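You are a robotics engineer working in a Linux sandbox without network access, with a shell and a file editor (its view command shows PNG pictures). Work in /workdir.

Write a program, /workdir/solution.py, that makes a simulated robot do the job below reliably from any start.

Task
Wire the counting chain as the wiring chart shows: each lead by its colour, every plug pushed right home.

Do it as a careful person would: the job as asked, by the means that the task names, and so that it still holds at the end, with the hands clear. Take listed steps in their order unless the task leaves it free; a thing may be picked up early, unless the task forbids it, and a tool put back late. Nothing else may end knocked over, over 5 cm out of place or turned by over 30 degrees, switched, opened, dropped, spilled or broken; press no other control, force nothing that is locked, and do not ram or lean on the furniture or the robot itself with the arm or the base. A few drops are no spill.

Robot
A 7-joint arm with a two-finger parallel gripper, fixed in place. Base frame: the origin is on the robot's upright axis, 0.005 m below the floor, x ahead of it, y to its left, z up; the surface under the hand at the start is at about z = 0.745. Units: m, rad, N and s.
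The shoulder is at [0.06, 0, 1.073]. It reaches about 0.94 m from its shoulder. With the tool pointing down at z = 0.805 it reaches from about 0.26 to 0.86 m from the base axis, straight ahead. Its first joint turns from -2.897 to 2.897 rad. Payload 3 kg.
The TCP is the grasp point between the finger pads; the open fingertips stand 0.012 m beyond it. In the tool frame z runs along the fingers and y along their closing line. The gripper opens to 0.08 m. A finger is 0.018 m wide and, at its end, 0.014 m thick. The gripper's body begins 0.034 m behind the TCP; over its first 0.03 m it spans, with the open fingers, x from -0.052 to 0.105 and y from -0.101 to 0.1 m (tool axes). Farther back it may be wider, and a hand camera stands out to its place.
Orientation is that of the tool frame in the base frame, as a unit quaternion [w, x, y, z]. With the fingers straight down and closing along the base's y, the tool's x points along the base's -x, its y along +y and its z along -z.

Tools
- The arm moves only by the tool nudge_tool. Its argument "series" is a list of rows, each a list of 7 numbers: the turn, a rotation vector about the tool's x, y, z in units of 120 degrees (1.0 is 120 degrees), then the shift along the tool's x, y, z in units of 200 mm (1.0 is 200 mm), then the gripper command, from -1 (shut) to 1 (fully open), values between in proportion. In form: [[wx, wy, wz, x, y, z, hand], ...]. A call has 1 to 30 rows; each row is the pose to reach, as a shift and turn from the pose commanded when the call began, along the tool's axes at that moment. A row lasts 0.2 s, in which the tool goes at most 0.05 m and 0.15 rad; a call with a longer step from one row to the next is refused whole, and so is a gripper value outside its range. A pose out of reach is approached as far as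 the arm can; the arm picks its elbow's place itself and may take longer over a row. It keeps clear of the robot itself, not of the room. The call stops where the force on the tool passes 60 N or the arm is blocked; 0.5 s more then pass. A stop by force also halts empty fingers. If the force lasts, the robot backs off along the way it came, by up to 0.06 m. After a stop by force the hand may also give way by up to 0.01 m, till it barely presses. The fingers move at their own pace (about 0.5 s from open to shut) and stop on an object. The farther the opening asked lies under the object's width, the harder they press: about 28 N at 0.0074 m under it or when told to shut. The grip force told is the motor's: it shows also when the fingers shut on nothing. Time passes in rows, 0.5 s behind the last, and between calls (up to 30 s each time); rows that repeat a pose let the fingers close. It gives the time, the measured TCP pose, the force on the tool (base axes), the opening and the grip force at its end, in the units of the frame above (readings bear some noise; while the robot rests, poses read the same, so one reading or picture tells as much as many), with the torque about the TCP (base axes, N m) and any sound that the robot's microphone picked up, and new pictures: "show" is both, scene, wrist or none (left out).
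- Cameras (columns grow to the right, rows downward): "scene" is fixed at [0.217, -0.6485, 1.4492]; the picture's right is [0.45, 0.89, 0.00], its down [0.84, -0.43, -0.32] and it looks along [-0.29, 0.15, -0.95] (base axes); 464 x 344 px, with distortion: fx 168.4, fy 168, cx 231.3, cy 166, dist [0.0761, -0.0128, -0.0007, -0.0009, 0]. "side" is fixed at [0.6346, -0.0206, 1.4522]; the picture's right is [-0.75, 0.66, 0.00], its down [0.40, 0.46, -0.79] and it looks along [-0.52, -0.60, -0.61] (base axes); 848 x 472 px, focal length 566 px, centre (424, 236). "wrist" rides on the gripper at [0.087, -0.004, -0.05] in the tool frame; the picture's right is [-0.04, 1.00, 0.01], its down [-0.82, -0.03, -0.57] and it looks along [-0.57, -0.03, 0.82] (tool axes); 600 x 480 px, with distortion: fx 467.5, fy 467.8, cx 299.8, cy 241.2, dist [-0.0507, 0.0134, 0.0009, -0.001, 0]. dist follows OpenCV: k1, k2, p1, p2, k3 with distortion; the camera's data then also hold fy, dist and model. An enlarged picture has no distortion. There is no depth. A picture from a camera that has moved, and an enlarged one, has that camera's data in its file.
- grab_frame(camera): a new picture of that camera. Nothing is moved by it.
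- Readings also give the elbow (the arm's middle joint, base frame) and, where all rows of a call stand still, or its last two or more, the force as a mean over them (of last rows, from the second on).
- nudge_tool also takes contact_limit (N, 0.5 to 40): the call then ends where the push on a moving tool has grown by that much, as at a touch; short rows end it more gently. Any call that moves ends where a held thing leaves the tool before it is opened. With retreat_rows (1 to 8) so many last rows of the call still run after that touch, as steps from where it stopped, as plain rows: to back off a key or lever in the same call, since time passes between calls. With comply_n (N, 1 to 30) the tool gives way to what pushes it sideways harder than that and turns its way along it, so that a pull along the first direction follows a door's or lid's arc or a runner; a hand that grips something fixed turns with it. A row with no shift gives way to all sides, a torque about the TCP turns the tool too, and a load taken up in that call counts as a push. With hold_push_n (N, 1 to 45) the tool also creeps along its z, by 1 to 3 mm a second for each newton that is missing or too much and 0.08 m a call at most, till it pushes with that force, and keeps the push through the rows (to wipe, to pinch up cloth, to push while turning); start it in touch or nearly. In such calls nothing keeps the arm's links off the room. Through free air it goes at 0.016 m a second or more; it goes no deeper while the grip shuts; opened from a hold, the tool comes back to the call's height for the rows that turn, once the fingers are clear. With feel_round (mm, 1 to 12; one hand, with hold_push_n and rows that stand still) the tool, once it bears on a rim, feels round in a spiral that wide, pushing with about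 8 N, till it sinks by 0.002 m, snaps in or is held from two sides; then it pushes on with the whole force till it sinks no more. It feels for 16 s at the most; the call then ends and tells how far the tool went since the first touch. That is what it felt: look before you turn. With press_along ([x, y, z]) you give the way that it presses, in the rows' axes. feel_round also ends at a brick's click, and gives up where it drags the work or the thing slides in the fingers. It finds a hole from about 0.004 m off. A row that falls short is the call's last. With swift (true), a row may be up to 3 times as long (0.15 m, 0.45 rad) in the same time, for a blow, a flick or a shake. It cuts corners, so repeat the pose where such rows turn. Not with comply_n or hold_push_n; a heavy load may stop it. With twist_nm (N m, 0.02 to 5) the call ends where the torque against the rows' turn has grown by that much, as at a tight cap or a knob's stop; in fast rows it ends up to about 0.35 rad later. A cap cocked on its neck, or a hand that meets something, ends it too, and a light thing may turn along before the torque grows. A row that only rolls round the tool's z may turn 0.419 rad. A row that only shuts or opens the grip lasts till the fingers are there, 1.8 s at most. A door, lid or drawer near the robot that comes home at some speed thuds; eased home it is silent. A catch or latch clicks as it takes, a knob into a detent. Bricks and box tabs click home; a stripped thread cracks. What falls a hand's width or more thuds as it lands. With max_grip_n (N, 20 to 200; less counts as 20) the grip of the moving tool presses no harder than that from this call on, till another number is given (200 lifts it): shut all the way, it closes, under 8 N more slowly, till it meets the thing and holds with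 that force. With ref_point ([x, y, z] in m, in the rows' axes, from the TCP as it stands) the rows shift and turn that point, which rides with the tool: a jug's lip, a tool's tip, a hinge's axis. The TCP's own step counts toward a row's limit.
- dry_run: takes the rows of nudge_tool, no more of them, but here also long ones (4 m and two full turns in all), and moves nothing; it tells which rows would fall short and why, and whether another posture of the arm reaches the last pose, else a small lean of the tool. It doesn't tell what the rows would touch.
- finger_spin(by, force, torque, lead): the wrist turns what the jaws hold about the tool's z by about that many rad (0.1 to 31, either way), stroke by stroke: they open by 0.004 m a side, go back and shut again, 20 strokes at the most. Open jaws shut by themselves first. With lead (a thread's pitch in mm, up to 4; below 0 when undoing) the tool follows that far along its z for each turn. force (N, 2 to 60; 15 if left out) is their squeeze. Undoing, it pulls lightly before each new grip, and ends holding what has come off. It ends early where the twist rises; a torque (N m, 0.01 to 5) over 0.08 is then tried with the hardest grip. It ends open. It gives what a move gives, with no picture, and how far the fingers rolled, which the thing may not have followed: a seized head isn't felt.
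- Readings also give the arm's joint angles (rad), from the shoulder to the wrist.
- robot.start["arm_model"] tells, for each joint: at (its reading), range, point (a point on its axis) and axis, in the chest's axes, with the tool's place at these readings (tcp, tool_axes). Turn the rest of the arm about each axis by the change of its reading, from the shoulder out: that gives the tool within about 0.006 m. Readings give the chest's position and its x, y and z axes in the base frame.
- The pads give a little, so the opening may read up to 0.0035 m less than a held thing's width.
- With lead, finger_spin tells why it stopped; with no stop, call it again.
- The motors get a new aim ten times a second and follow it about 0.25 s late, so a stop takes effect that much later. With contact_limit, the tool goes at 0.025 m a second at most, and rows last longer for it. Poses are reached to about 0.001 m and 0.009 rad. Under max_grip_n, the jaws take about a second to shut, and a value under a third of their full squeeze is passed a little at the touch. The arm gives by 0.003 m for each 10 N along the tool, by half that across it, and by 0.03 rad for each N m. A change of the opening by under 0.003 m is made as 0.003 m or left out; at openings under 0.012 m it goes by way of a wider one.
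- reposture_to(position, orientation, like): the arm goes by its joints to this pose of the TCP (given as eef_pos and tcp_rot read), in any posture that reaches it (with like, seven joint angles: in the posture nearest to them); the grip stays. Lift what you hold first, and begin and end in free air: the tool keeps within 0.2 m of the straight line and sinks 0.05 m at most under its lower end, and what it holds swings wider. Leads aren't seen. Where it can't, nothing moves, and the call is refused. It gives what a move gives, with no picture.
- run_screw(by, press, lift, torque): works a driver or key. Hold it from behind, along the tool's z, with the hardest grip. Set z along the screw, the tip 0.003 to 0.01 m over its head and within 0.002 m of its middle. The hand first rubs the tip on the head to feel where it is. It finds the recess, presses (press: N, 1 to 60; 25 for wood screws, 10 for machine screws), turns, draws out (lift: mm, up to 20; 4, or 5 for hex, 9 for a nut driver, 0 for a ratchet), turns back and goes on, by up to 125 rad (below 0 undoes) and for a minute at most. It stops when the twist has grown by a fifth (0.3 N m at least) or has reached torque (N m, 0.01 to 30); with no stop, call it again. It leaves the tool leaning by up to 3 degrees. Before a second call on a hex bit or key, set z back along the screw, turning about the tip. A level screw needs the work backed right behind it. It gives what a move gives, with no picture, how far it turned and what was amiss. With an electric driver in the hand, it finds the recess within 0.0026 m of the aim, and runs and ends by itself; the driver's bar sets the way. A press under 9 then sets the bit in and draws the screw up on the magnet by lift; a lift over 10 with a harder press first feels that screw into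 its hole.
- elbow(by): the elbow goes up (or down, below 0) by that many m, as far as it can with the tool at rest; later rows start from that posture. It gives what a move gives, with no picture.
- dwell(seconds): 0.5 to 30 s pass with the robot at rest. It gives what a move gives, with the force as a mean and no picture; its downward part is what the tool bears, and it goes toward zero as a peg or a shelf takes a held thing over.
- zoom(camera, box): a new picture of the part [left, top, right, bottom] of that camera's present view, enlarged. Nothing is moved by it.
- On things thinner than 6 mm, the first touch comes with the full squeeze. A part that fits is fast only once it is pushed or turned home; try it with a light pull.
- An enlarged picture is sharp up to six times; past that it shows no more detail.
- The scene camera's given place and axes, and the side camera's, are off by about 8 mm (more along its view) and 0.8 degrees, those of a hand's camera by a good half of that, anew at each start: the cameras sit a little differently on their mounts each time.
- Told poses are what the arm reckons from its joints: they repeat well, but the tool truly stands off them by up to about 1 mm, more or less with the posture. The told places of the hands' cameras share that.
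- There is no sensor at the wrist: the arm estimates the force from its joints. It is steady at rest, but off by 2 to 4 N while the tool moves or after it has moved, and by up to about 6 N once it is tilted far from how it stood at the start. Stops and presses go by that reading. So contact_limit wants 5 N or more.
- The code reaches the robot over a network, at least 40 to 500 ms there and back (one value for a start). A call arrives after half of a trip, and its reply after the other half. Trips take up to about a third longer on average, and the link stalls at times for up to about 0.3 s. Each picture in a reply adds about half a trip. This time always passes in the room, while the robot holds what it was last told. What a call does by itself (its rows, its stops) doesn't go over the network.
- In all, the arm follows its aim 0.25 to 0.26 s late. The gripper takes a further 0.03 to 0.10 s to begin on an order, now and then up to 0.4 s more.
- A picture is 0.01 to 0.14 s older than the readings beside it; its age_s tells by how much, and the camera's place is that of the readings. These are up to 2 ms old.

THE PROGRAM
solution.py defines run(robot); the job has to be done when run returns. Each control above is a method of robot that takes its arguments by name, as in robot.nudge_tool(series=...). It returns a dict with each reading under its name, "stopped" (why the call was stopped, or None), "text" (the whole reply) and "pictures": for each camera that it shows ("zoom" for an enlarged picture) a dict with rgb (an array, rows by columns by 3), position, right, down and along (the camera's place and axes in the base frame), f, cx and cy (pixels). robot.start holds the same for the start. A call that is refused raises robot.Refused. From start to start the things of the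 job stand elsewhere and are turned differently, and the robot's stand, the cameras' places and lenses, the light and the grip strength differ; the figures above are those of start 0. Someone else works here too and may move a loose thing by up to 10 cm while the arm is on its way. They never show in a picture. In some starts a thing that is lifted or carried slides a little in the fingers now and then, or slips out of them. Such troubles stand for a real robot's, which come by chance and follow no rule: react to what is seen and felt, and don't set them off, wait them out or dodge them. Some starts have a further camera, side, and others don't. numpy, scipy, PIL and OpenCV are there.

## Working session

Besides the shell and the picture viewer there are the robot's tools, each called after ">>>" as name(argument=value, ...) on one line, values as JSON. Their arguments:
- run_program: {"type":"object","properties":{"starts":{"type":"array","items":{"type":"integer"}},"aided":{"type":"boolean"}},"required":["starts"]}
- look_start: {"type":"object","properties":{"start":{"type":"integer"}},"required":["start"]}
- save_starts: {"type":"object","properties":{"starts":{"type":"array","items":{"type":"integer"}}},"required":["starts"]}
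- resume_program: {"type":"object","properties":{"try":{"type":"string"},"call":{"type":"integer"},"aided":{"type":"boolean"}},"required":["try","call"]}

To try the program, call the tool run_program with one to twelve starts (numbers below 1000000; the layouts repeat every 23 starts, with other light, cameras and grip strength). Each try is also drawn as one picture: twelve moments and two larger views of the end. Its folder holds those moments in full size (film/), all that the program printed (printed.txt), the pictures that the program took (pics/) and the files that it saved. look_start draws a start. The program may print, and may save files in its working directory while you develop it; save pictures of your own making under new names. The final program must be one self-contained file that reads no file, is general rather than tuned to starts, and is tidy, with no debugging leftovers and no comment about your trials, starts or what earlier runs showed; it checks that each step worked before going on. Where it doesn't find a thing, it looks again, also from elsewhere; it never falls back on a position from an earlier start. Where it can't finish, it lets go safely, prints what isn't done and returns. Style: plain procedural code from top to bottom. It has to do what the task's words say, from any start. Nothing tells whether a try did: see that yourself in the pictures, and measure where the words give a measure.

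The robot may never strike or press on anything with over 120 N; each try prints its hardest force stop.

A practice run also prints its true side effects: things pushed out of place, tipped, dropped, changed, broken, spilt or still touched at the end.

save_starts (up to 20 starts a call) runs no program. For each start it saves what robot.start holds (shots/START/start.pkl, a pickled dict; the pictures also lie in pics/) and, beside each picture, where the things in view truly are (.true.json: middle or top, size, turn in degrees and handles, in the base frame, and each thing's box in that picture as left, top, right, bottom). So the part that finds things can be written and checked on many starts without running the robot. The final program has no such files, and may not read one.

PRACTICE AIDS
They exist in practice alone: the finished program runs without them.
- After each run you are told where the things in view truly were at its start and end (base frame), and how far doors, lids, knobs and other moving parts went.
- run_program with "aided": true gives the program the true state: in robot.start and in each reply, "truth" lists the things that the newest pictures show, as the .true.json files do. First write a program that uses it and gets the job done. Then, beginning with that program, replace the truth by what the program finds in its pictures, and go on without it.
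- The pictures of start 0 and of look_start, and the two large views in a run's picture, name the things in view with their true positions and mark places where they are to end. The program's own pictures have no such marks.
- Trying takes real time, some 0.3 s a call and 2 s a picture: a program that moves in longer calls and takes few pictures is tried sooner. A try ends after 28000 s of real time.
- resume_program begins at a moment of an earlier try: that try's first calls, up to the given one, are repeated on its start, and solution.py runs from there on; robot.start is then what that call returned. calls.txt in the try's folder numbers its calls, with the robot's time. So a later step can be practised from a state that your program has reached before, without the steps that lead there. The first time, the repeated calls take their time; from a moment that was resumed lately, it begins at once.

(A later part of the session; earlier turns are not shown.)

```bash
cd /workdir && cat src/70_act.py src/85_begin.py src/90_run.py
```

```text
# ---------------------------------------------------------------- handling

def hover(point, axes):
    return travel(at_height(point, SAFE_HEIGHT), axes, descent=SAFE_HEIGHT - 0.01)


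def rise():
    """Lift the empty hand clear and open it wide; where a lead clings to it, slacken that lead and try again."""
    for _ in range(6):
        start = S["tcp"]
        if to_bench(start)[2] > SAFE_HEIGHT - 0.005 and np.linalg.norm(S["force"]) < TAUT:
            return
        if haul(at_height(start, 0.085)):
            S["opening"] = 0.08
            if haul(at_height(start, SAFE_HEIGHT + 0.03)):
                return
        dbg('NOTE caught', S["pull"])
        line(start, step=0.012, contact_limit=20)
        eased = start + 0.025 * unit(direction(S["pull"]))
        if hand_room(eased, S["axes"], S["opening"]) > 0.003:
            line(eased, step=0.005, contact_limit=TAUT)


def touch_down(point, tilt):
    """Lower the fingertips onto the table and ease them off it again. False if something is under them."""
    floor = touch_height(tilt)
    if line(at_height(point, floor + 0.018), step=0.02):
        line(at_height(point, floor - 0.0025), step=0.003, hold=2, contact_limit=9)
    height = to_bench(S["tcp"])[2]
    dbg('touch', float(height - floor))
    line(at_height(point, height + 0.0005))
    return height < floor + 0.0025


def feel_table(bench):
    """Find the table's height by touch, at a bare spot, and fit the rack again with it."""
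    space = np.minimum(free_space(sum(bench["masks"].values())), 0.06) - 0.06 * np.hypot(MAP_U, MAP_V - 0.12)
    space[(MAP_V < 0.09) | (MAP_V > 0.32) | (np.abs(MAP_U) > 0.34)] = -np.inf
    row, column = np.unravel_index(space.argmax(), space.shape)
    spot, tilt = from_cells(column, row, 0), 0.2
    if hover(spot, tool_axes(S["rack"][3], tilt)):
        line(at_height(spot, touch_height(tilt) + 0.012), opening=PLUG_OPENING)
        line(at_height(spot, touch_height(tilt) - 0.008), step=0.001, contact_limit=7)
        if S["stopped"] and abs(to_bench(S["tcp"])[2] - touch_height(tilt)) < 0.006:
            dbg('table', float(to_bench(S["tcp"])[2] - touch_height(tilt)))
            fit_rack(S["rack_views"], S["rack"], S["tcp"][2] - touch_height(tilt), 0.0003)
        line(at_height(spot, SAFE_HEIGHT))


def set_down():
    """Lower what the fingers hold to the table, as far as there is room, and let go."""
    for height in (0.02, 0.045, CARRY_HEIGHT, 0.13):
        low = at_height(S["aim"][0], height)
        if hand_room(low, S["axes"], 0.03) > 0.003:
            haul(low)
            break
    grip(S["width"] + 0.014)


def close_up(plan):
    """Where the spot that a draw takes hold of lies, seen from close by; None if it has gone."""
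    picture = look_down_at(plan["point"])
    if picture is None:
        return None
    if plan["on_barrel"]:
        seen = refine_plug(plan["plug"], [picture])
        return None if seen is None else plan["point"] + grip_point(seen) - grip_point(plan["plug"])
    rows, columns = np.nonzero(table_map([picture])[plan["plug"]["colour"]] > 0.6)
    seen = from_cells(columns, rows, 0.002)
    distance = np.linalg.norm(seen - plan["point"], axis=1)
    return seen[distance < distance.min() + 0.004].mean(0) if len(seen) and distance.min() < 0.012 else None


def draw_clear(plan):
    """Draw a plug to where the hand can get at it. A barrel is taken above the cables that lie beside it."""
    S["tried"].append(("draw", plan["point"]))
    point, tilt, axes = close_up(plan), plan["tilt"], tool_axes(plan["heading"], plan["tilt"])
    if point is None:
        dbg('NOTE gone')
        return
    shortfall = 0.004 - hand_room(at_height(point, touch_height(tilt)), axes, plan["opening"])
    point = point - max(0.0, shortfall) * unit(S["rack"][3])
    if not hover(point, axes):
        return
    line(at_height(point, CARRY_HEIGHT), opening=plan["opening"])
    if plan["on_barrel"]:
        haul(at_height(point, touch_height(tilt) + 0.0042))
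    else:
        touch_down(point, tilt)
    grip(0.0)
    dbg('NOTE w', round(S["width"] * 1000, 1))
    for part in (0, 1 / 3, 2 / 3, 1):
        if S["width"] < 0.0005 or not haul(*draw_pose(plan, part)):
            dbg('NOTE draw ended', part)
            break
    set_down()


def holding_plug():
    return 0.0115 < S["width"] < 0.0148


def pick_up(plug):
    """Take a plug off the table by its barrel. True if the fingers hold it."""
    above = look_down_at(plug["place"])
    seen = None if above is None else refine_plug(plug, [above])
    heading = None if seen is None else grasp_heading(seen, 0.0)
    if heading is None or not hover(grip_point(seen), tool_axes(heading, TILT)):
        dbg('NOTE no close-up', seen is None, heading)
        return False
    dbg('above', to_bench(seen["place"]), float(np.degrees(wrap(seen["heading"] - S["rack"][3]))), float(seen["agreeing"]))
    line(at_height(grip_point(seen), CARRY_HEIGHT), opening=PLUG_OPENING)
    seen = refine_plug(seen, [above, look()]) or seen
    dbg('hover', *([None] if seen is None else [to_bench(seen["place"]), float(np.degrees(wrap(seen["heading"] - S["rack"][3]))), float(np.degrees(seen["pitch"])), float(seen["agreeing"])]))
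    if to_bench(seen["place"])[2] > 0.013 or abs(seen["pitch"]) > 0.3:
        dbg('NOTE raised')
        return False
    point = at_height(grip_point(seen), touch_height(TILT))
    if hand_room(point, S["aim"][1], PLUG_OPENING) < 0.002 or not touch_down(point, TILT):
        dbg('NOTE no touch')
        return False
    grip(0.0)
    if holding_plug():
        return True
    dbg('NOTE bad width', S["width"])
    grip(max(PLUG_OPENING, S["width"] + 0.006))
    return False


def hoisting_way(plug, under, turn):
    """Waypoints (u, v, w, turn from the rack) that peel a lead off the table, or out from under what lies on it."""
    covered = arch_depth(plug["cable"]) > 0
    for spots in under.values():
        covered[np.linalg.norm(plug["cable"][:, None] - spots, axis=2).argmin(0)] = True
    free = np.flatnonzero(np.r_[covered[:-1], True])[0]
    way = []
    for height, index, part in ((0.14, 8, 1.0), (0.3, 32, 0.6), (HOIST_HEIGHT, 62, 0.2)):
        u, v, _ = to_bench(plug["cable"][min(index, free)])
        way.append((np.clip(u, -0.38, 0.38), np.clip(v, 0.14, 0.32), height, part * turn))
    return way


def laying_way(course):
    """Waypoints (u, v, w, turn from the rack) that lay a hanging lead down along a course."""
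    way = []
    for height, index in ((HOIST_HEIGHT, 0), (0.44, 0), (0.40, 13), (0.30, 37)):
        outward = wrap(bearing(course[index]) - S["rack"][3])
        turn = np.clip(wrap(direction(course[index + 10] - course[index]) - S["rack"][3]), outward - 1.2, outward + 1.2)
        u, v, _ = to_bench(course[index] + HANGS_BEHIND * unit(S["rack"][3] + 0.85 * turn))
        way.append((u, v, height, turn))
    return way


def way_to_socket(plan):
    """Waypoints (u, v, w, turn from the rack) that bring the held plug in front of its socket."""
    u, v, _ = to_bench(S["tcp"])
    turn, goal = wrap(direction(S["axes"][:, 2]) - S["rack"][3]), SOCKET_U[plan["socket"]]
    if plan["course"] is None:
        between = [((2 * u + goal) / 3, max(0.14, v - 0.03), 0.13, 0.7 * turn)]
    else:
        between = hoisting_way(plan["plug"], plan["under"], turn) + laying_way(plan["course"])
    return [(u, v, 0.04, turn), (u, max(v, 0.14), 0.05, turn)] + between + [(goal, 0.11, 0.13, 0.0)]


def carry(way):
    """Carry the held plug through waypoints; how many it passes before it is lost or held back."""
    for count, (u, v, w, turn) in enumerate(way):
        if not haul(on_bench(u, v, w), tool_axes(S["rack"][3] + turn, TILT)) or not holding_plug():
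            return count
        if w > 0.1:
            ease_posture()
        dbg('way', count, TRUTH())
    return len(way)


def at_socket(socket, depth, aside=0.0, higher=0.0):
    """Where the TCP stands, `depth` from the instrument's front, when the held plug is in line with a socket."""
    return on_bench(SOCKET_U[socket] + aside, depth, SOCKET_HEIGHT + touch_height(TILT) - PLUG_RADIUS + higher)


def push():
    return -S["force"] @ unit(S["rack"][3])


def find_hole(socket):
    """Feel for a socket with the held plug's pin, which may point up or down. True once the pin is in."""
    rim = GRIP_BACK + TIP
    for aside, higher in ((0, -0.001), (0, -0.005), (0, 0.003), (0, -0.009), (0.004, -0.001), (-0.004, -0.001)):
        before = at_socket(socket, rim + 0.008, aside, higher)
        if not haul(before) or not holding_plug():
            break
        for depth in np.arange(rim, rim - 0.015, -0.002):
            line(at_socket(socket, depth, aside, higher), step=0.003, hold=2)
            dbg('p', TRUTH())
            if to_bench(S["tcp"])[1] < rim - 0.003:
                return True
            if S["stopped"] or push() > 14:
                break
        dbg('NOTE miss', round(1000 * to_bench(S["tcp"])[1], 1), round(push()))
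        line(before, step=0.004)
    return False


def push_home(socket):
    """Bring a plug whose pin is in line up with its socket and push, rocking it if it sticks. True if it snaps."""
    u, depth, _ = to_bench(S["aim"][0])
    aside, rocks, snapped = to_bench(S["tcp"])[0] - SOCKET_U[socket], [0.002, -0.002, 0.004, -0.004, 0.0], False
    higher = 0.0
    for _ in range(20):
        line(at_socket(socket, depth, aside, higher), step=0.002, hold=2)
        dbg('p', TRUTH())
        snapped = snapped or "snap" in S["text"]
        if S["stopped"] or not holding_plug() or to_bench(S["tcp"])[1] < 0.025 or push() > (17 if snapped else 45):
            break
        if push() > 19 and rocks:
            higher, depth = rocks.pop(0), depth - 0.0005
        else:
            depth -= 0.002
    dbg('snap' if snapped else 'NOTE stuck', (1000 * (to_bench(S["tcp"]) - to_bench(at_socket(socket, 0)))).round(1), round(push()), len(rocks))
    return snapped


def let_go():
    """Take the push off a plug that sits in its socket, and open the fingers."""
    line(S["tcp"], step=0.004)
    grip(PLUG_OPENING + 0.004)


def leave_socket():
    haul(S["aim"][0] + 0.03 * UP - 0.01 * unit(S["rack"][3]))
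    rise()


def check_socket(socket):
    """Look whether a plug sits right home; if that isn't plain, feel for it and push it again."""
    colour = next(colour for colour, sockets in CHART.items() if socket in sockets)
    seated = {"colour": colour, "place": on_bench(SOCKET_U[socket], SEATED, SOCKET_HEIGHT),
              "heading": S["rack"][3], "pitch": 0.0}
    picture = look_down_at(on_bench(SOCKET_U[socket], 0.04, 0))
    seen = None if picture is None else refine_plug(seated, [picture])
    dbg('NOTE', socket, None if seen is None else (1000 * (to_bench(seen["place"]) - to_bench(seated["place"])))[:2].round(1))
    if seen is not None and np.linalg.norm(seen["place"] - seated["place"]) < 0.002:
        return
    position = at_socket(socket, BEHIND_BARREL)
    if not travel(at_height(position, SAFE_HEIGHT), tool_axes(S["rack"][3], TILT), descent=0.11):
        return
    line(position + 0.03 * UP, opening=PLUG_OPENING + 0.004)
    if not push_on_shoulder(socket):
        S["plugged"].remove(socket)
    leave_socket()


def plug_in(plan):
    """Take one plug from the table to its socket; lay it down again if it doesn't go in."""
    socket = plan["socket"]
    S["tried"].append(("plug", plan["plug"]["place"]))
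    if not pick_up(plan["plug"]):
        return
    way = way_to_socket(plan)
    passed = carry(way)
    state = insert(socket) if passed == len(way) else None
    if state is None:
        dbg('NOTE not in', passed, S["width"])
        if passed < len(way) or plan["course"] is None:
            carry(way[:passed][::-1])
        else:
            side = np.sign(SOCKET_U[socket] - to_bench(plan["course"][0])[0])
            carry([way[-1], (SOCKET_U[socket] + 0.1 * side, 0.24, 0.13, -side)])
        set_down()
        return
    let_go()
    if state == "home" or push_on_shoulder(socket):
        S["plugged"].add(socket)
    leave_socket()


def begin(robot):
    start = robot.start
    take(start)
    wrist = start["pictures"]["wrist"]
    S["robot"] = robot
    S["model"] = {key: np.array(value, float) for key, value in start["arm_model"].items()}
    S["chest"] = np.array(start["chest position"], float)
    S["chest_axes"] = np.array(start["chest axes"], float).T
    S["shoulder"] = S["chest"] + S["chest_axes"] @ S["model"]["point"][0]
    S["home"], S["aim"], S["opening"] = S["tcp"], (S["tcp"], S["axes"]), 0.08
    S["lens"] = S["axes"].T @ (wrist["position"] - S["tcp"])
    S["sight"] = S["axes"].T @ wrist["along"]
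    S["mount"] = np.zeros(6)
    S["plugged"], S["tried"], S["steps"], S["reach"], S["offsets"] = set(), [], [], {}, [np.zeros(2)]


def run(robot):
    begin(robot)
    if not find_rack():
        print("Not done: the instruments weren't found, so no lead is plugged in.")
        return
    feel_table(survey_table())
    for _ in range(40):
        step = choose_step(survey_table())
        if step is not None:
            action, plan = step
            dbg('STEP', plan["plug"]["colour"], *([plan["socket"], to_bench(plan["plug"]["place"])[:2].round(3), round(np.degrees(wrap(plan["plug"]["heading"] - S["rack"][3])))] + ([] if plan["course"] is None else [to_bench(plan["course"][4])[:2].round(3), round(np.degrees(wrap(direction(plan["course"][0] - plan["course"][4]) - S["rack"][3])))]) if "socket" in plan else ['draw', round(float(plan["cost"]), 1), 's', plan["s"], to_bench(plan["point"])[:2].round(3), to_bench(plan["end"])[:2].round(3), 'head', round(np.degrees(wrap(plan["heading"] - S["rack"][3]))), round(np.degrees(plan["turn"])), 'tilt', plan["tilt"], 'open', round(1000 * plan["opening"]), 'final', plan["final"]]))
            S["steps"].append(plan["plug"]["colour"])
            action(plan)
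            rise()
        if step is None or len(S["plugged"]) == len(SOCKETS):
            believed = sorted(S["plugged"])
            for socket in believed:
                check_socket(socket)
            if len(S["plugged"]) == len(believed):
                break
    overview([(0.0, -0.08)])
    for colour, sockets in CHART.items():
        for socket in sockets:
            if socket not in S["plugged"]:
                print(f"Not done: the {colour} lead isn't in {SOCKETS[socket]}.")
```

```bash
cd /workdir && cat exp1.py steps.sh build.sh devwrap.py sub.py; ls runs | tail -30
```

```text
def run(robot):
    begin(robot); find_rack(); bench=survey_table(); feel_table(bench); bench=survey_table()
    space=free_space(sum(bench["masks"].values()))
    plugs=[p for l in bench['leads'] for p in l['plugs'] if awkwardness(bench,p)<1]
    _,socket,v,k=max((min(0.05,float(sample(space,cells(on_bench(SOCKET_U[s],v,0))[None,None])[0,0]))-0.1*np.linalg.norm(p['place']-on_bench(SOCKET_U[s],v,0)),s,v,k) for s in range(8) for v in (0.06,0.08,0.1,0.12,0.14) for k,p in enumerate(plugs))
    plug=plugs[k];S['steps'].append(plug['colour'])
    if not pick_up(plug):return
    carry(way_to_socket(dict(plug=plug,socket=socket,course=None)))
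    sq=tool_axes(S['rack'][3],TILT);spot=on_bench(SOCKET_U[socket],v,0)
    for d,dz in ((0,0),(5,0),(10,0),(15,0),(-4,0),(0,0.002),(8,0.002),(0,0),(20,0)):
        line(at_height(spot,0.05),sq,step=0.015)
        line(at_height(spot,touch_height(TILT)+0.002),step=0.008);grip(0.02)
        line(at_height(spot,0.09),step=0.015)
        line(at_height(spot,0.09),tool_axes(S['rack'][3],0.0));robot.dwell(seconds=0.5)
        pic=look();c=detect_plugs(table_map([pic]),plug['colour'])
        seen=refine_plug(min(c,key=lambda p:np.linalg.norm(p['place']-spot)),[pic]) if c else None
        if seen is None:return
        t=TILT-np.radians(d);g=grip_point(seen)
        line(at_height(g,0.06),tool_axes(seen['heading'],t),opening=PLUG_OPENING)
        touch_down(g,t)
        if dz:line(S['aim'][0]+dz*UP)
        grip(0.0)
        if not holding_plug():return
        line(at_height(g,0.06),step=0.01);line(at_socket(socket,0.052),sq,step=0.012);ease_posture()
        dbg('STEP',d,dz,TRUTH())
        if find_hole(socket):push_home(socket)
        worst=0
        for depth in np.arange(0.028,0.055,0.003):
            line(at_socket(socket,depth),step=0.003,hold=1);worst=min(worst,push())
        dbg('NOTE pull',round(worst),S['width'])
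        if not holding_plug():return
#!/bin/bash
# compact view of a run: steps and anomalies
awk '/^[0-9]/{n=$1} /# STEP/{printf "\n%s:%s", n, substr($0,10)} /# snap/{printf " SNAP%s", substr($0,10)} /# no close|# hover None/{printf " [%s]", substr($0,6)} /# touch/{if ($3>0.002) printf " [touch %s]", $3} /REFUSED/{printf " [REFUSED]"} /stopped/&&!/as much as was asked/{printf " [%s STOP %s]", n, substr($0,index($0,"stopped"),90)} /heard/&&!/snap/{printf " [%s %s]", n, substr($0,index($0,"heard"),30)} /# NOTE/{printf " [%s]", substr($0,11)} /real time/{printf "\n%s\n",$0}' $1/dev.txt
#!/bin/bash
# dev build keeps dbg lines and the logging wrapper; "final" strips both
cd /workdir
if [ "$1" = final ]; then cat src/*.py | grep -v '^ *dbg(' > solution.py; else cat src/*.py devwrap.py > solution.py; fi
python3 -m py_compile solution.py && wc -l solution.py


_run=run
WATCH=True
CAP=1500
FIRMEST=lambda s:7 if s in (0,2,3,4) else 40
def run(robot):
    import pickle,sys,time,traceback
    log=[];out=open('dev.txt','w')
    class W:
        start=robot.start;Refused=robot.Refused
        def __getattr__(self,name):
            def f(**kw):
                fr=sys._getframe(1);st=[]
                while fr and len(st)<4:
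                    st.append(fr.f_code.co_name);fr=fr.f_back
                try:r=getattr(robot,name)(**kw)
                except robot.Refused as e:
                    print(len(log),name,'REFUSED',e,file=out,flush=True);raise
                rr={k:v for k,v in r.items() if k!='pictures'}
                rr['pictures']={k:{a:b for a,b in v.items() if a!='rgb'} for k,v in (r.get('pictures') or {}).items()}
                log.append((name,kw,rr,st))
                ex=[l for l in r['text'].split('\n') if l.split(':')[0] not in ('clock','eef_pos','tcp_rot','force','mean force','torque','grip_width','finger_force','joint angles','elbow','chest position','chest axes',"joints allow a turn about the tool's z of")]
                s='%d %s %s'%(len(log),name[:5],'<'.join(st[:3]))
                if 'eef_pos' in r:
                    p=np.array(r['eef_pos']);F=np.array(r.get('mean force',r['force']))
                    if 'rack' in S:F=to_bench(F+S['rack'][:3]);p=to_bench(p)
                    s+=' t=%.1f p=%s F=%s w=%.1f'%(r['clock'],(p*1000).round(1).tolist(),F.round(1).tolist(),r['grip_width']*1000)
                    if 'like' in kw:s+=' dq=%.2f dp=%.1f'%(abs(np.array(kw['like'])-r['joint angles']).max(),1000*np.linalg.norm(np.array(kw['position'])-r['eef_pos']))
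                print(s,r.get('stopped') or '',' | '.join(ex) if name!='grab_frame' else '',file=out,flush=True)
                if r.get('clock',0)>CAP:raise StopIteration
                return r
            return f
    global dbg,TRUTH
    def TRUTH():
        if not robot.start.get('truth') or not WATCH:return ''
        r=S['robot'].grab_frame(camera='side' if 'side' in robot.start['pictures'] else 'scene')
        return [((to_bench(np.array(t['centre']))*1000).round().astype(int).tolist(),t.get('tilt')) for t in r.get('truth') or [] if t['name']==S['steps'][-1]+' plug']
    def dbg(*a,quiet=False):quiet or print('   #',*[np.round(x,4).tolist() if isinstance(x,(np.ndarray,float)) else x for x in a],file=out,flush=True)
    t0=time.time()
    try:_run(W())
    except StopIteration:print('CAP')
    finally:
        print('real time %.0f cpu %.0f'%(time.time()-t0,time.process_time()),file=out,flush=True)
        st={k:v for k,v in robot.start.items() if k!='pictures'}
        pickle.dump(dict(log=log,start=st,S={k:v for k,v in S.items() if k not in ('robot','rack_views')}),open('log.pkl','wb'))
def sub(f,a,b):
    import glob
    f=glob.glob(f'/workdir/src/{f}*')[0] if f[0].isdigit() else f
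    s=open(f).read();assert s.count(a)==1,(f,a,s.count(a));open(f,'w').write(s.replace(a,b))

def func(f,name,new):
    import glob,re
    f=glob.glob(f'/workdir/src/{f}*')[0];s=open(f).read()
    m=re.search(r'^def %s\(.*?(?=^def |^# ---|\Z)'%name,s,re.S|re.M);open(f,'w').write(s[:m.start()]+(new.strip('\n')+'\n\n\n' if new else '')+s[m.end():])
008_start20
008_start21
008_start22
009_start0
009_start22
009_start3
010_start0
010_start15
010_start17
010_start22
010_start3
010_start9
011_start15
011_start22
011_start3
011_start9
012_start0
012_start11
012_start15
012_start22
012_start3
012_start6
012_start7
012_start9
013_start11
013_start15
013_start22
013_start3
013_start6
013_start7
```

```bash
cd /workdir && for s in 22 15 7 3 6 11; do echo "== $s"; ./steps.sh runs/013_start$s; done
```

```text
== 22

68: 0 0 [([-275, 36, 43], 90), ([96, 109, 7], 90)] [miss 36.9 15] [miss 38.5 14] SNAP [-1.5, 27.7, 1.0] 18 5 [112 heard: pop] [pull -14 0.0132]
131: 5 0 [([-275, 36, 45], 95), ([98, 109, 7], 90)] SNAP [-1.7, 28.9, -1.2] 18 4 [159 heard: pop] [pull -15 0.0132]
178: 10 0 [([-276, 34, 47], 100), ([99, 109, 7], 90)] [miss 40.5 16] SNAP [-1.6, 28.5, -0.4] 24 4 [216 heard: pop] [pull -14 0.0132]
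235: 15 0 [([-275, 34, 49], 105), ([99, 109, 7], 90)] [miss 40.7 17] [miss 40.4 17] [miss 40.4 15] [miss 37.1 15] [miss 40.6 15] [miss 40.1 15] [pull 0 0.0132]
311: -4 0 [([-275, 36, 43], 86), ([103, 108, 7], 90)] [miss 38.4 18] [miss 38.4 17] SNAP [-1.5, 27.6, 1.6] 18 5 [357 heard: pop] [pull -14 0.0132]
377: 0 0.002 [([-275, 36, 41], 90), ([103, 108, 7], 90)] [miss 38.7 19] [miss 38.8 14] [stuck [-1.7, 24.5, -0.2] 24 0] [pull -18 0.0132]
455: 8 0.002 [([-275, 34, 45], 98), ([102, 108, 7], 90)] [miss 35.4 16] [miss 41.1 17] [miss 41.2 17] [miss 41.1 17] [miss 41.1 18] [miss 35.7 16] [pull -9 0.0132]
537: 0 0 [([-275, 36, 43], 90), ([102, 108, 7], 90)] SNAP [-1.8, 27.8, -0.6] 18 4 [565 heard: pop] [pull -13 0.0132]
584: 20 0 [([-275, 35, 51], 110), ([102, 108, 7], 90)] [miss 39.1 14] [miss 38.6 14] [miss 38.5 14] [miss 37.3 15] [stuck [2.2, 23.3, -5.3] 13 5] [pull -1 0.0135]
real time 1142 cpu 12
== 15

67: 0 0 [([-97, 213, 7], 90), ([274, 37, 46], 83)] SNAP [-0.3, 24.4, -1.1] 12 3 [95 heard: pop] [pull -11 0.0138]
117: 5 0 [([-97, 213, 7], 90), ([275, 35, 47], 89)] SNAP [-0.6, 26.6, -1.9] 21 5 [144 heard: pop] [pull -7 0.013]
165: 10 0 [([-97, 213, 7], 90), ([275, 34, 50], 95)] [miss 38.1 17] SNAP [-0.5, 27.6, -3.3] 19 5 [202 heard: pop] [pull -12 0.013]
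222: 15 0 [([-97, 213, 7], 90), ([275, 35, 51], 100)] [miss 37.6 18] SNAP [-0.3, 27.1, -3.5] 18 5 [259 heard: pop] [pull -9 0.013]
280: -4 0 [([-97, 213, 7], 90), ([275, 36, 44], 81)] [miss 36.6 17] [miss 36.5 16] SNAP [-0.6, 25.9, -0.9] 22 5 [332 heard: pop] [pull -7 0.0132]
355: 0 0.002 [([-97, 213, 7], 90), ([275, 37, 43], 85)] [miss 35.7 17] [miss 35.7 16] SNAP [-0.5, 24.8, -0.1] 20 5 [407 heard: pop] [pull -7 0.013]
430: 8 0.002 [([-97, 213, 7], 90), ([275, 36, 47], 93)] SNAP [-0.4, 26.6, -1.2] 21 5 [457 heard: pop] [pull -7 0.013]
478: 0 0 [([-99, 211, 7], 90), ([275, 36, 45], 85)] SNAP [-0.2, 26.1, -0.7] 19 5 [505 heard: pop] [pull -11 0.0132]
526: 20 0 [([-95, 201, 7], 90), ([274, 34, 53], 105)] [miss 37.3 16] [miss 36.9 15] [miss 35.8 14] [stuck [1.7, 23.5, -3.2] 13 5] [pull -1 0.0132]
real time 1046 cpu 12
== 7

64: 0 0 [([-276, 34, 46], 90), ([76, 223, 8], 90)] SNAP [0.2, 27.2, 0.2] 19 4 [92 heard: pop] [pull -21 0.0129]
111: 5 0 [([-276, 33, 48], 95), ([72, 222, 8], 90)] SNAP [0.1, 28.0, -2.3] 32 0 [149 heard: pop] [pull -17 0.0129]
168: 10 0 [([-276, 33, 50], 100), ([71, 222, 8], 90)] [miss 39.2 16] [miss 35.6 15] [miss 38.9 19] [miss 35.6 17] [miss 39.0 17] [miss 38.9 19] [pull -1 0.0129]
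254: 15 0 [([-275, 32, 52], 105), ([69, 222, 8], 90)] [miss 40.2 19] [miss 40.1 15] [miss 40.1 15] [miss 36.6 18] [miss 39.9 18] [miss 40.1 19] [pull 0 0.013]
336: -4 0 [([-275, 34, 44], 88), ([68, 222, 8], 90)] [miss 36.5 15] [miss 37.4 19] SNAP [0.1, 26.8, 1.9] 21 4 [384 heard: pop] [pull -19 0.0129]
404: 0 0.002 [([-276, 34, 44], 90), ([68, 222, 8], 90)] [miss 36.6 15] [miss 37.8 17] [stuck [0.0, 26.6, 1.1] 46 0] [468 heard: pop] [pull -20 0.0129]
488: 8 0.002 [([-274, 32, 47], 98), ([67, 222, 8], 90)] [stuck [-0.4, 32.1, -2.6] 46 0] [pull -13 0.0129]
545: 0 0 [([-275, 34, 46], 90), ([66, 222, 8], 90)] SNAP [0.4, 27.6, 0.3] 21 2 [577 heard: pop] [pull -19 0.0129]
596: 20 0 [([-275, 32, 53], 111), ([66, 222, 8], 90)] [miss 37.9 18] [miss 37.6 18] [miss 37.6 17] [miss 37.6 16] [miss 37.6 17] [miss 37.6 15] [pull 0 0.0129]
real time 975 cpu 12
== 3

64: 0 0 [([-275, 35, 45], 90), ([73, 67, 7], 90)] SNAP [-0.5, 27.0, 0.1] 21 5 [91 heard: pop] [pull -12 0.0129]
111: 5 0 [([-275, 34, 46], 95), ([73, 67, 7], 90)] SNAP [-0.7, 28.6, -1.9] 23 2 [144 heard: pop] [pull -15 0.0129]
164: 10 0 [([-275, 32, 48], 100), ([73, 67, 7], 90)] [miss 40.5 15] [miss 35.1 19] [miss 40.6 18] [miss 35.5 17] [miss 40.2 18] [miss 40.1 14] [pull -3 0.0129]
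252: 15 0 [([-275, 33, 50], 105), ([73, 67, 7], 90)] [miss 40.6 16] [miss 40.5 16] [miss 40.7 15] [miss 36.8 20] [miss 40.4 17] [miss 40.3 16] [pull -2 0.0129]
338: -4 0 [([-275, 35, 42], 86), ([73, 67, 7], 90)] [miss 39.8 17] [miss 39.8 19] SNAP [-0.7, 29.0, 1.0] 18 5 [389 heard: pop] [pull -13 0.0129]
410: 0 0.002 [([-275, 34, 42], 90), ([73, 67, 7], 90)] [miss 40.2 15] [miss 41.2 18] SNAP [-1.0, 30.2, 0.4] 18 5 [455 heard: pop] [pull -13 0.0129]
476: 8 0.002 [([-275, 33, 45], 98), ([73, 67, 7], 90)] [miss 37.0 15] [miss 37.5 15] [miss 42.5 14] [miss 42.2 19] [miss 37.0 18] [miss 42.2 18] [pull -6 0.0129]
570: 0 0 [([-275, 35, 44], 90), ([73, 65, 7], 90)] SNAP [-0.3, 26.4, 0.1] 20 5 [597 heard: pop] [pull -14 0.0129]
617: 20 0 [([-275, 33, 52], 110), ([73, 65, 7], 90)] [miss 38.6 15] [miss 38.5 16] [miss 38.7 16] [miss 38.6 15] [miss 38.4 17] [miss 38.4 16] [pull -3 0.0129]
real time 1209 cpu 11
== 6

65: 0 0 [([-275, 34, 44], 91), ([98, 167, 7], 90)] [miss 36.1 16] [miss 38.2 16] [stuck [-2.2, 29.3, -0.5] 46 0] [pull -6 0.013]
148: 5 0 [([-274, 34, 46], 95), ([98, 167, 7], 90)] [stuck [-1.8, 32.0, -3.5] 45 0] [pull -4 0.013]
207: 10 0 [([-275, 33, 48], 100), ([98, 167, 7], 90)] [miss 35.4 17] [miss 38.5 14] [miss 40.0 15] [miss 40.1 20] [miss 35.4 15] [miss 40.3 17] [pull -2 0.013]
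297: 15 0 [([-276, 34, 50], 105), ([98, 167, 7], 90)] [miss 38.9 19] [miss 39.0 14] [miss 38.7 19] [miss 35.1 14] [miss 38.7 16] [miss 38.7 16] [pull -1 0.013]
381: -4 0 [([-275, 35, 44], 86), ([98, 167, 7], 90)] [miss 37.1 15] [miss 38.1 14] SNAP [-1.4, 27.1, 0.9] 28 0 [438 heard: pop] [pull -17 0.013]
459: 0 0.002 [([-274, 34, 42], 90), ([98, 167, 7], 90)] [miss 38.0 17] [miss 37.7 17] [stuck [-1.3, 26.0, -2.0] 51 0] [pull -6 0.013]
545: 8 0.002 [([-274, 33, 46], 98), ([98, 167, 7], 90)] [stuck [-1.8, 32.4, -4.5] 46 0] [pull -4 0.013]
604: 0 0 [([-275, 35, 45], 90), ([98, 167, 7], 90)] [miss 35.0 14] [miss 38.0 15] SNAP [-1.4, 26.6, -0.3] 27 0 [663 heard: pop] [pull -18 0.013]
683: 20 0 [([-275, 34, 53], 110), ([98, 168, 7], 90)] [miss 38.3 17] [miss 38.1 18] [miss 38.2 18] [stuck [-1.2, 33.1, -9.8] 46 0] [pull -4 0.013]
real time 1283 cpu 13
== 11

64: 0 0 [([-33, 33, 44], 90), ([312, 231, 7], 90)] SNAP [0.4, 29.0, -0.2] 18 5 [88 heard: pop] [pull -18 0.0128]
107: 5 0 [([-32, 33, 46], 95), ([309, 231, 7], 90)] SNAP [0.1, 28.7, -2.3] 28 0 [143 heard: pop] [pull -17 0.0128]
162: 10 0 [([-33, 32, 48], 100), ([306, 231, 7], 90)] [miss 39.5 15] [stuck [0.1, 32.7, -5.6] 46 0] [pull -13 0.0128]
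228: 15 0 [([-32, 32, 50], 105), ([304, 232, 7], 90)] [miss 39.2 15] [miss 35.4 20] [miss 39.3 16] [miss 35.8 18] [miss 39.4 16] [miss 39.1 14] [pull -2 0.0128]
310: -4 0 [([-33, 34, 43], 86), ([303, 233, 7], 90)] [miss 38.2 16] [miss 38.4 16] SNAP [0.2, 28.1, 1.7] 19 5 [356 heard: pop] [pull -21 0.0128]
376: 0 0.002 [([-33, 34, 42], 90), ([302, 234, 7], 90)] [miss 39.7 15] [miss 39.7 15] [stuck [0.3, 30.7, -2.2] 48 0] [pull -17 0.0128]
454: 8 0.002 [([-32, 33, 46], 98), ([301, 235, 7], 90)] [miss 36.7 15] [miss 40.6 16] [miss 41.4 16] [miss 41.3 18] [miss 36.3 16] [miss 41.4 14] [pull -10 0.0128]
538: 0 0 [([-33, 33, 43], 90), ([300, 236, 7], 90)] [miss 40.7 19] [miss 41.7 15] [miss 35.9 15] [miss 41.6 15] [miss 41.6 15] [miss 41.8 15] [pull -12 0.0128]
618: 20 0 [([-33, 33, 53], 110), ([298, 237, 7], 90)] [miss 38.7 15] [miss 37.8 18] [miss 37.2 15] [miss 36.6 14] [miss 36.5 14] [miss 35.8 15] [pull -2 0.0128]
real time 1027 cpu 12
```

```bash
cd /workdir && cat src/30_cam.py src/40_rack.py src/50_leads.py
```

```text
# ---------------------------------------------------------------- cameras

def camera_frame(picture, mount=None):
    """Place and axes of a picture's camera; the wrist camera's are corrected for its mount."""
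    axes = np.column_stack([picture["right"], picture["down"], picture["along"]])
    place = np.asarray(picture["position"], float)
    if not picture.get("on_hand"):
        return place, axes
    mount = S["mount"] if mount is None else mount
    return place + axes @ mount[:3], axes @ turn_matrix(mount[3:])


def project(picture, points, mount=None):
    """Pixels of base-frame points; those far out of view come out as (-1e4, -1e4)."""
    place, axes = camera_frame(picture, mount)
    local = (points - place) @ axes
    depth = np.maximum(local[..., 2], 1e-4)
    x, y = local[..., 0] / depth, local[..., 1] / depth
    r2 = x * x + y * y
    k1, k2, p1, p2, k3 = picture.get("dist", np.zeros(5))
    radial = 1 + r2 * (k1 + r2 * (k2 + r2 * k3))
    column = picture["cx"] + picture["f"] * (x * radial + 2 * p1 * x * y + p2 * (r2 + 2 * x * x))
    row = picture["cy"] + picture.get("fy", picture["f"]) * (y * radial + p1 * (r2 + 2 * y * y) + 2 * p2 * x * y)
    pixels = np.stack([column, row], -1)
    pixels[r2 > 2 * (picture["cx"] ** 2 + picture["cy"] ** 2) / picture["f"] ** 2] = -1e4
    return pixels


def in_view(picture, pixels, border=0):
    height, width = picture["rgb"].shape[:2]
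    return np.all((pixels >= border) & (pixels <= np.array([width, height]) - 1 - border), axis=-1)


def sample(image, pixels):
    """Bilinear samples of an image at a 2-D array of pixels; zero outside it."""
    pixels = pixels.astype(np.float32)
    return cv2.remap(image, pixels[..., 0], pixels[..., 1], cv2.INTER_LINEAR)


def balanced(rgb):
    """The picture scaled so that its commonest near-grey colour, the table's, reads (1, 1, 1)."""
    image = rgb.astype(np.float32) + 1
    few = image[::4, ::4].reshape(-1, 3)
    grey = few[(few.min(1) > 0.55 * few.max(1)) & (few.max(1) > 50)]
    return image / np.median(grey if len(grey) > 200 else few, axis=0)


def on_bench(u, v, w, rack=None):
    """Base-frame points from rack coordinates."""
    x, y, z, facing = S["rack"] if rack is None else rack
    u, v, w = (np.asarray(a, float)[..., None] for a in (u, v, w))
    return np.array([x, y, z]) + u * unit(facing - np.pi / 2) - v * unit(facing) + w * UP


def to_bench(points):
    offset, facing = points - S["rack"][:3], S["rack"][3]
    return np.stack([offset @ unit(facing - np.pi / 2), -offset @ unit(facing), offset[..., 2]], -1)


def look():
    picture = S["robot"].grab_frame(camera="wrist")["pictures"]["wrist"]
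    return dict(picture, on_hand=True, tool=S["axes"])


def view_pose(target, heading, tilt, distance):
    """The tool pose that puts `target` in the middle of the wrist picture at that distance."""
    axes = tool_axes(heading, tilt)
    return target - axes @ (S["lens"] + distance * S["sight"]), axes


# ---------------------------------------------------------------- finding the rack

def ramp(value, low, high):
    return np.clip((value - low) / (high - low), 0, 1)


def case_colours(picture):
    """How much each pixel looks like each instrument's case: red, black, cream, blue, green."""
    image = cv2.GaussianBlur(balanced(picture["rgb"]), (0, 0), 1.0)
    red, green, blue = np.moveaxis(image, -1, 0)
    top = image.max(-1) + 0.08
    spread = np.ptp(image, axis=-1) / top
    return [ramp((red - np.maximum(green, blue)) / top, 0.1, 0.3),
            ramp(top, 0.85, 0.6) * ramp(spread, 0.35, 0.2),
            ramp(top, 0.7, 1.0) * ramp(spread, 0.45, 0.3) * (0.5 + 0.5 * ramp((green - blue) / top, 0.02, 0.08)),
            ramp((blue - red) / top, 0.12, 0.35),
            ramp((green - blue) / top, 0.03, 0.12) * ramp((green - red) / top, -0.02, 0.08)]


def guess_rack(pictures):
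    """The rack pose, to a centimetre or two, that best explains the case colours in the pictures."""
    maps = [case_colours(picture) for picture in pictures]

    def scores(poses):
        ahead = unit(poses[:, 2])
        along = np.cross(ahead, UP)
        origin = np.column_stack([poses[:, :2], np.full(len(poses), TABLE_GUESS)])
        total = np.zeros(len(poses))
        for box, (left, right) in enumerate(BOXES):
            spots = np.array([(u, v, w) for u in (left + 0.018, right - 0.018)
                              for v, w in ((0, 0.02), (0, 0.075), (0.015, BOX_TOP), (0.1, BOX_TOP))])
            points = (origin[:, None] + spots[:, :1] * along[:, None] + spots[:, 1:2] * ahead[:, None]
                      + spots[:, 2:] * UP)
            match, seen = np.zeros(len(poses)), np.full(len(poses), 2.0)
            for picture, colours in zip(pictures, maps):
                pixels = project(picture, points)
                visible = in_view(picture, pixels)
                index = np.rint(pixels * visible[..., None]).astype(int)
                match += (colours[box][index[..., 1], index[..., 0]] * visible).sum(1)
                seen += visible.sum(1)
            total += np.log(0.1 + match / seen)
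        return np.exp(total / len(BOXES)) - 0.1

    azimuth, radius, skew = np.meshgrid(bearing(S["home"]) + np.arange(-1.4, 1.41, 0.04),
                                        np.arange(0.5, 0.95, 0.035), np.arange(-0.7, 0.71, 0.1))
    poses = np.column_stack([(S["shoulder"][0] + radius * np.cos(azimuth)).ravel(),
                             (S["shoulder"][1] + radius * np.sin(azimuth)).ravel(), (azimuth + skew).ravel()])
    near = np.stack(np.meshgrid(*[np.linspace(-1, 1, 7)] * 3), -1).reshape(-1, 3) * [0.02, 0.02, 0.06]
    poses = (poses[np.argsort(-scores(poses))[:12], None] + near).reshape(-1, 3)
    score = scores(poses)
    x, y, facing = poses[np.argmax(score)]
    return np.array([x, y, TABLE_GUESS, facing]), score.max()


def find_rings(picture, rack):
    """Where a picture shows empty sockets, as points on the plane of the instruments' fronts."""
    pitch = 0.0005
    u, w = np.meshgrid(np.arange(-0.42, 0.42, pitch), np.arange(-0.03, 0.12, pitch))
    pixels = project(picture, on_bench(u, 0, w, rack))
    front = cv2.GaussianBlur(sample(picture["rgb"].mean(-1).astype(np.float32), pixels), (0, 0), 1.0)
    radius = np.hypot(*np.mgrid[-18:19, -18:19]) * pitch
    disc = (radius < 0.009).astype(np.float32)
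    disc /= disc.sum()
    ring = cv2.GaussianBlur((radius > 0.0037).astype(np.float32), (0, 0), 1.6)
    ring -= (ring * disc).sum()
    ring /= np.sqrt((ring ** 2 * disc).sum())
    variance = cv2.filter2D(front ** 2, -1, disc) - cv2.filter2D(front, -1, disc) ** 2
    match = cv2.filter2D(front, -1, ring * disc) / np.sqrt(np.maximum(variance, 0) + 4)
    peaks = (match > 0.85) & (match == ndimage.maximum_filter(match, 21)) & in_view(picture, pixels, 15)
    rings = []
    for row, column in np.argwhere(peaks[1:-1, 1:-1]) + 1:
        across, upward = match[row, column - 1:column + 2], match[row - 1:row + 2, column]
        du, dw = (0.5 * pitch * (m[0] - m[2]) / (m[0] - 2 * m[1] + m[2] - 1e-9) for m in (across, upward))
        rings.append(on_bench(u[row, column] + du, 0, w[row, column] + dw, rack))
    return np.array(rings).reshape(-1, 3)


def fit_rack(pictures, rack, table=TABLE_GUESS, table_error=0.02):
    """Fit the rack pose and the wrist camera's mount to the sockets seen. True if they agree."""
    sights = []
    for picture in pictures:
        place = camera_frame(picture)[0]
        rings = find_rings(picture, rack)
        for ring, pixel in zip(rings, project(picture, rings)):
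            level = place + (ring - place) * (rack[2] + SOCKET_HEIGHT - place[2]) / (ring[2] - place[2])
            sights.append((picture, pixel, level))
    if len(sights) < 10:
        return False
    levels = np.array([level for _, _, level in sights])

    def gaps(pose):
        return np.linalg.norm(levels[:, None] - on_bench(SOCKET_U, 0, SOCKET_HEIGHT, pose), axis=-1)

    trials = [np.r_[on_bench(u, v, 0, rack), rack[3] + turn] for u in np.arange(-0.12, 0.121, 0.008)
              for v in np.arange(-0.08, 0.081, 0.008) for turn in np.arange(-0.12, 0.121, 0.03)]
    rack = min(trials, key=lambda pose: np.minimum(gaps(pose).min(1), 0.03).sum())
    pairs = [(picture, pixel, gap.argmin()) for (picture, pixel, _), gap in zip(sights, gaps(rack))
             if gap.min() < 0.03]

    def misses(values):
        sockets = on_bench(SOCKET_U, 0, SOCKET_HEIGHT, values[:4])
        errors = [project(picture, sockets, values[4:])[socket] - pixel for picture, pixel, socket in pairs]
        return np.concatenate(errors + [(values[2:3] - table) / table_error, values[4:7] / 0.004, values[7:] / 0.008])

    fit = least_squares(misses, np.r_[rack, S["mount"]], loss="soft_l1", f_scale=2.0, x_scale=0.01)
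    errors = np.linalg.norm(fit.fun[:-7].reshape(-1, 2), axis=1)
    good = [socket for (_, _, socket), error in zip(pairs, errors) if error < 3]
    if len(good) < 10 or len(set(good)) < 7:
        return False
    S["rack"], S["mount"] = fit.x[:4], fit.x[4:]
    return True


def survey_rack(pictures):
    """Look the rack over where the pictures suggest it stands. True once its sockets are located."""
    rack, _ = guess_rack(pictures)
    if not travel(*view_pose(on_bench(0, 0.03, 0, rack), rack[3], 0.15, 0.55), slack=0.06):
        return False
    rack, score = guess_rack([look()] * 2 + pictures)
    if score < 0.4:
        return False
    views = []
    for u, turn, tilt, distance in ((0.0, 0.0, 0.0, 0.34), (-0.15, 0.7, 0.2, 0.30), (-0.2, 0.0, 0.45, 0.25),
                                    (0.15, -0.7, 0.2, 0.30), (0.2, 0.0, 0.45, 0.25)):
        if travel(*view_pose(on_bench(u, 0, SOCKET_HEIGHT, rack), rack[3] + turn, tilt, distance)):
            S["robot"].dwell(seconds=0.5)
            views.append(look())
    S["rack_views"] = views
    return fit_rack(views, rack) and fit_rack(views, S["rack"])


def find_rack():
    """Locate the rack from the fixed cameras, or else by sweeping the wrist camera round."""
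    if survey_rack(list(S["robot"].start["pictures"].values())):
        return True
    for tilt in (0.2, 0.35):
        sweep = []
        for azimuth in bearing(S["home"]) + np.array([-0.9, -0.3, 0.3, 0.9]):
            if travel(S["shoulder"] + 0.42 * unit(azimuth) + 0.05 * UP, tool_axes(azimuth, tilt)):
                sweep.append(look())
        if sweep and survey_rack(sweep):
            return True
    return False


# ---------------------------------------------------------------- finding leads and plugs

def lead_colours(picture):
    """For each lead, how strongly each pixel has its colour."""
    if "leads" not in picture:
        image = cv2.GaussianBlur(balanced(picture["rgb"]), (0, 0), 0.7)
        hue = cv2.cvtColor(image, cv2.COLOR_RGB2HSV)[..., 0]
        strength = np.ptp(image, axis=-1) / (image.max(-1) + 0.15)
        picture["leads"] = {colour: strength * ramp(np.abs((hue - own + 180) % 360 - 180), 30, 18)
                            for colour, own in HUES.items()}
    return picture["leads"]


def cells(points):
    """Map cells (column, row) of base-frame points."""
    return (to_bench(points)[..., :2] - [MAP_U[0, 0], MAP_V[0, 0]]) * 1000


def from_cells(column, row, height):
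    return on_bench(MAP_U[0, 0] + column / 1000, MAP_V[0, 0] + row / 1000, height)


def table_map(pictures):
    """For each lead, a top view of where its colour lies on the table."""
    points = on_bench(MAP_U, MAP_V, 0.005)
    open_table = (MAP_V > 0.003) | (np.abs(MAP_U) > 0.37)
    nearest = np.full(MAP_U.shape, np.inf)
    masks = {colour: np.zeros(MAP_U.shape, np.float32) for colour in HUES}
    for picture in pictures:
        pixels = project(picture, points)
        rays = points - picture["position"]
        in_tool = rays @ picture["tool"]
        distance = np.linalg.norm(rays, axis=-1)
        short_of_fingers = -in_tool[..., 0] < 1.2 * in_tool[..., 2]
        better = in_view(picture, pixels, 2) & short_of_fingers & open_table & (distance < nearest)
        nearest[better] = distance[better]
        for colour, strength in lead_colours(picture).items():
            flat = sample(strength, pixels)
            full = np.maximum(cv2.dilate(flat, np.ones((9, 9))), 0.3)
            masks[colour][better] = ramp(flat / full, 0.35, 0.75)[better]
    return masks


def detect_plugs(masks, colour):
    """The loose plugs of one colour in a table map, the clearest first."""
    mask = masks[colour]
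    covered = np.clip(sum(masks.values()) - mask, 0, 1)
    bulk = cv2.GaussianBlur(mask, (0, 0), 4.5)
    along, across = (a.ravel() for a in np.meshgrid(np.arange(-24.0, 24.1), np.arange(-12.0, 12.1)))
    side = np.abs(across)
    barrel = (np.abs(along) < 9.5) & (side < 6.5)
    inside = [barrel & (across > 2), barrel & (across < -2), barrel & (along > 4), barrel & (along < -4),
              (along < -11) & (along > -22) & (side < 2.5)]
    outside = [(np.abs(along) < 10) & (side > 8.5), (along > 11) & (side < 7.5), (along < -12) & (side > 5.5)]
    angles = np.arange(0, 2 * np.pi, np.radians(7.5))[:, None]
    pattern = np.stack([along * np.cos(angles) - across * np.sin(angles),
                        along * np.sin(angles) + across * np.cos(angles)], -1)
    peaks = np.argwhere((bulk > 0.48) & (bulk == cv2.dilate(bulk, np.ones((11, 11)))))
    found = []
    for row, column in sorted(peaks.tolist(), key=lambda peak: -bulk[peak[0], peak[1]])[:10]:
        centres = np.array([(column + i, row + j) for i in (-3, -1.5, 0, 1.5, 3) for j in (-3, -1.5, 0, 1.5, 3)])
        spots = (centres[:, None, None] + pattern).reshape(-1, len(along), 2)
        own, hidden = sample(mask, spots), sample(covered, spots)
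        parts = [np.minimum(own + 0.5 * hidden, 1)[:, part].mean(1) for part in inside]
        parts += [1 - own[:, part].mean(1) for part in outside]
        score = 0.6 * np.mean(parts, 0) + 0.4 * np.min(parts, 0)
        centre, angle = centres[score.argmax() // len(angles)], angles[score.argmax() % len(angles), 0]
        front = centre + 500 * BARREL * np.array([np.cos(angle), np.sin(angle)])
        found.append({"colour": colour, "score": score.max(), "place": from_cells(*front, PLUG_RADIUS),
                      "heading": S["rack"][3] - np.pi / 2 - angle, "pitch": 0.0})
    plugs = []
    for plug in sorted(found, key=lambda plug: -plug["score"]):
        if plug["score"] > 0.68 and all(np.linalg.norm(grip_point(plug) - grip_point(p)) > 0.012 for p in plugs):
            plugs.append(plug)
    return plugs


def plug_axis(plug):
    return unit(plug["heading"]) * np.cos(plug["pitch"]) + UP * np.sin(plug["pitch"])


def grip_point(plug):
    return plug["place"] - GRIP_BACK * plug_axis(plug)


def tail(plug):
    return plug["place"] - TAIL * plug_axis(plug)


def barrel_outline(plug, eye):
    """Points on the coloured part's outline as seen from `eye`, and the outward direction at each."""
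    axis = plug_axis(plug)
    toward = eye - plug["place"]
    behind = toward @ axis < 0
    toward = toward - axis * (toward @ axis)
    graze = np.arccos(min(0.9, PLUG_RADIUS / np.linalg.norm(toward)))
    toward /= np.linalg.norm(toward)
    side = np.cross(axis, toward)
    marks = [(-back, PLUG_RADIUS, sign * graze, 0) for back in np.linspace(0.002, 0.017, 7) for sign in (-1, 1)]
    marks += [(-back, 0.0042 - 0.175 * (back - 0.021), sign * graze, 0) for back in (0.0245, 0.026, 0.0275)
              for sign in (-1, 1)]
    marks += [(0.0, PLUG_RADIUS, angle, 1) for angle in np.linspace(-0.8, 0.8, 8)]
    marks += [(-BARREL - 0.0006, 0.0062, sign * (2.05 if behind else 1.1), -1) for sign in (-1, 1)]
    ahead, radius, angle, end = np.array(marks).T[..., None]
    radial = toward * np.cos(angle) + side * np.sin(angle)
    return plug["place"] + axis * ahead + radial * radius, axis * end + radial * (end <= 0)


def refine_plug(plug, pictures):
    """Fit a plug's place, heading and pitch to its colour edges. None if it isn't there."""
    def posed(values):
        return dict(plug, place=values[:3], heading=values[3], pitch=values[4])

    first = np.r_[plug["place"], plug["heading"], plug["pitch"]]
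    leeway = np.array([0.01, 0.01, 0.003 if len(pictures) > 1 else 0.0002, 1.0, 0.2 if len(pictures) > 1 else 0.02])
    eyes = [camera_frame(picture)[0] for picture in pictures]
    values = first
    for reach in (0.005, 0.003, 0.002):
        edges = []
        for picture, eye in zip(pictures, eyes):
            points, outward = barrel_outline(posed(values), eye)
            pixels = project(picture, points)
            normals = project(picture, points + 0.001 * outward) - pixels
            normals /= np.linalg.norm(normals, axis=1, keepdims=True) + 1e-9
            scale = picture["f"] / np.linalg.norm(eye - values[:3])
            steps = np.arange(-reach * scale - 2, reach * scale + 2, 0.25)
            profiles = sample(lead_colours(picture)[plug["colour"]],
                              pixels[:, None] + steps[:, None] * normals[:, None])
            fall = -ndimage.gaussian_filter1d(profiles, 4, axis=1, order=1, mode="nearest")
            clear = (fall.max(1) > 0.008) & in_view(picture, pixels, 4)
            edges.append((pixels + steps[fall.argmax(1), None] * normals, normals / scale, clear))

        def misses(values):
            errors = [((project(picture, barrel_outline(posed(values), eye)[0]) - edge) * normals).sum(1)[clear]
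                      for picture, eye, (edge, normals, clear) in zip(pictures, eyes, edges)]
            return np.concatenate([error / 0.0004 for error in errors] + [(values - first) / leeway])

        fit = least_squares(misses, values, loss="soft_l1", x_scale=[0.001] * 3 + [0.05] * 2, max_nfev=25)
        values = fit.x
    agreeing = np.sum(np.abs(fit.fun[:-5]) < 2) / (len(pictures) * len(points))
    return dict(posed(values), agreeing=agreeing) if agreeing > 0.6 else None


def trace_cable(masks, colour, start, end):
    """The cable's course as points 5 mm apart; with no `start`, from as far back as it can be followed."""
    own = cv2.GaussianBlur(masks[colour], (0, 0), 1.2)[::2, ::2]
    any_lead = cv2.dilate(sum(masks.values()), np.ones((3, 3)))[::2, ::2]
    cost = (1 / (0.03 + own + 0.12 * np.minimum(any_lead, 1))).ravel()
    index = np.arange(own.size).reshape(own.shape)
    links = [(index[:, :-1], index[:, 1:], 1.0), (index[:-1], index[1:], 1.0),
             (index[:-1, :-1], index[1:, 1:], 1.414), (index[:-1, 1:], index[1:, :-1], 1.414)]
    first, second = (np.concatenate([link[k].ravel() for link in links]) for k in (0, 1))
    length = np.concatenate([np.full(link[0].size, link[2]) for link in links])
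    graph = sparse.csr_matrix((length * (cost[first] + cost[second]), (first, second)), shape=(own.size,) * 2)

    def node(point):
        return np.ravel_multi_index(np.rint(cells(point)[::-1] / 2).astype(int), own.shape, mode="clip")

    effort, previous = dijkstra(graph, directed=False, indices=node(end), return_predecessors=True)
    if start is None:
        effort[own.ravel() < 0.65] = np.inf
        nodes = [np.argmax(np.where(effort < effort.min() + 2000, effort, -1))]
    else:
        nodes = [node(start)]
    while previous[nodes[-1]] >= 0:
        nodes.append(previous[nodes[-1]])
    rows, columns = np.unravel_index(nodes, own.shape)
    course = ndimage.gaussian_filter1d(from_cells(2.0 * columns, 2.0 * rows, 0.002), 2, axis=0, mode="nearest")
    arc = np.r_[0, np.cumsum(np.linalg.norm(np.diff(course, axis=0), axis=1))]
    return np.column_stack([np.interp(np.arange(0, arc[-1] + 1e-6, 0.005), arc, course[:, k]) for k in range(3)])
```

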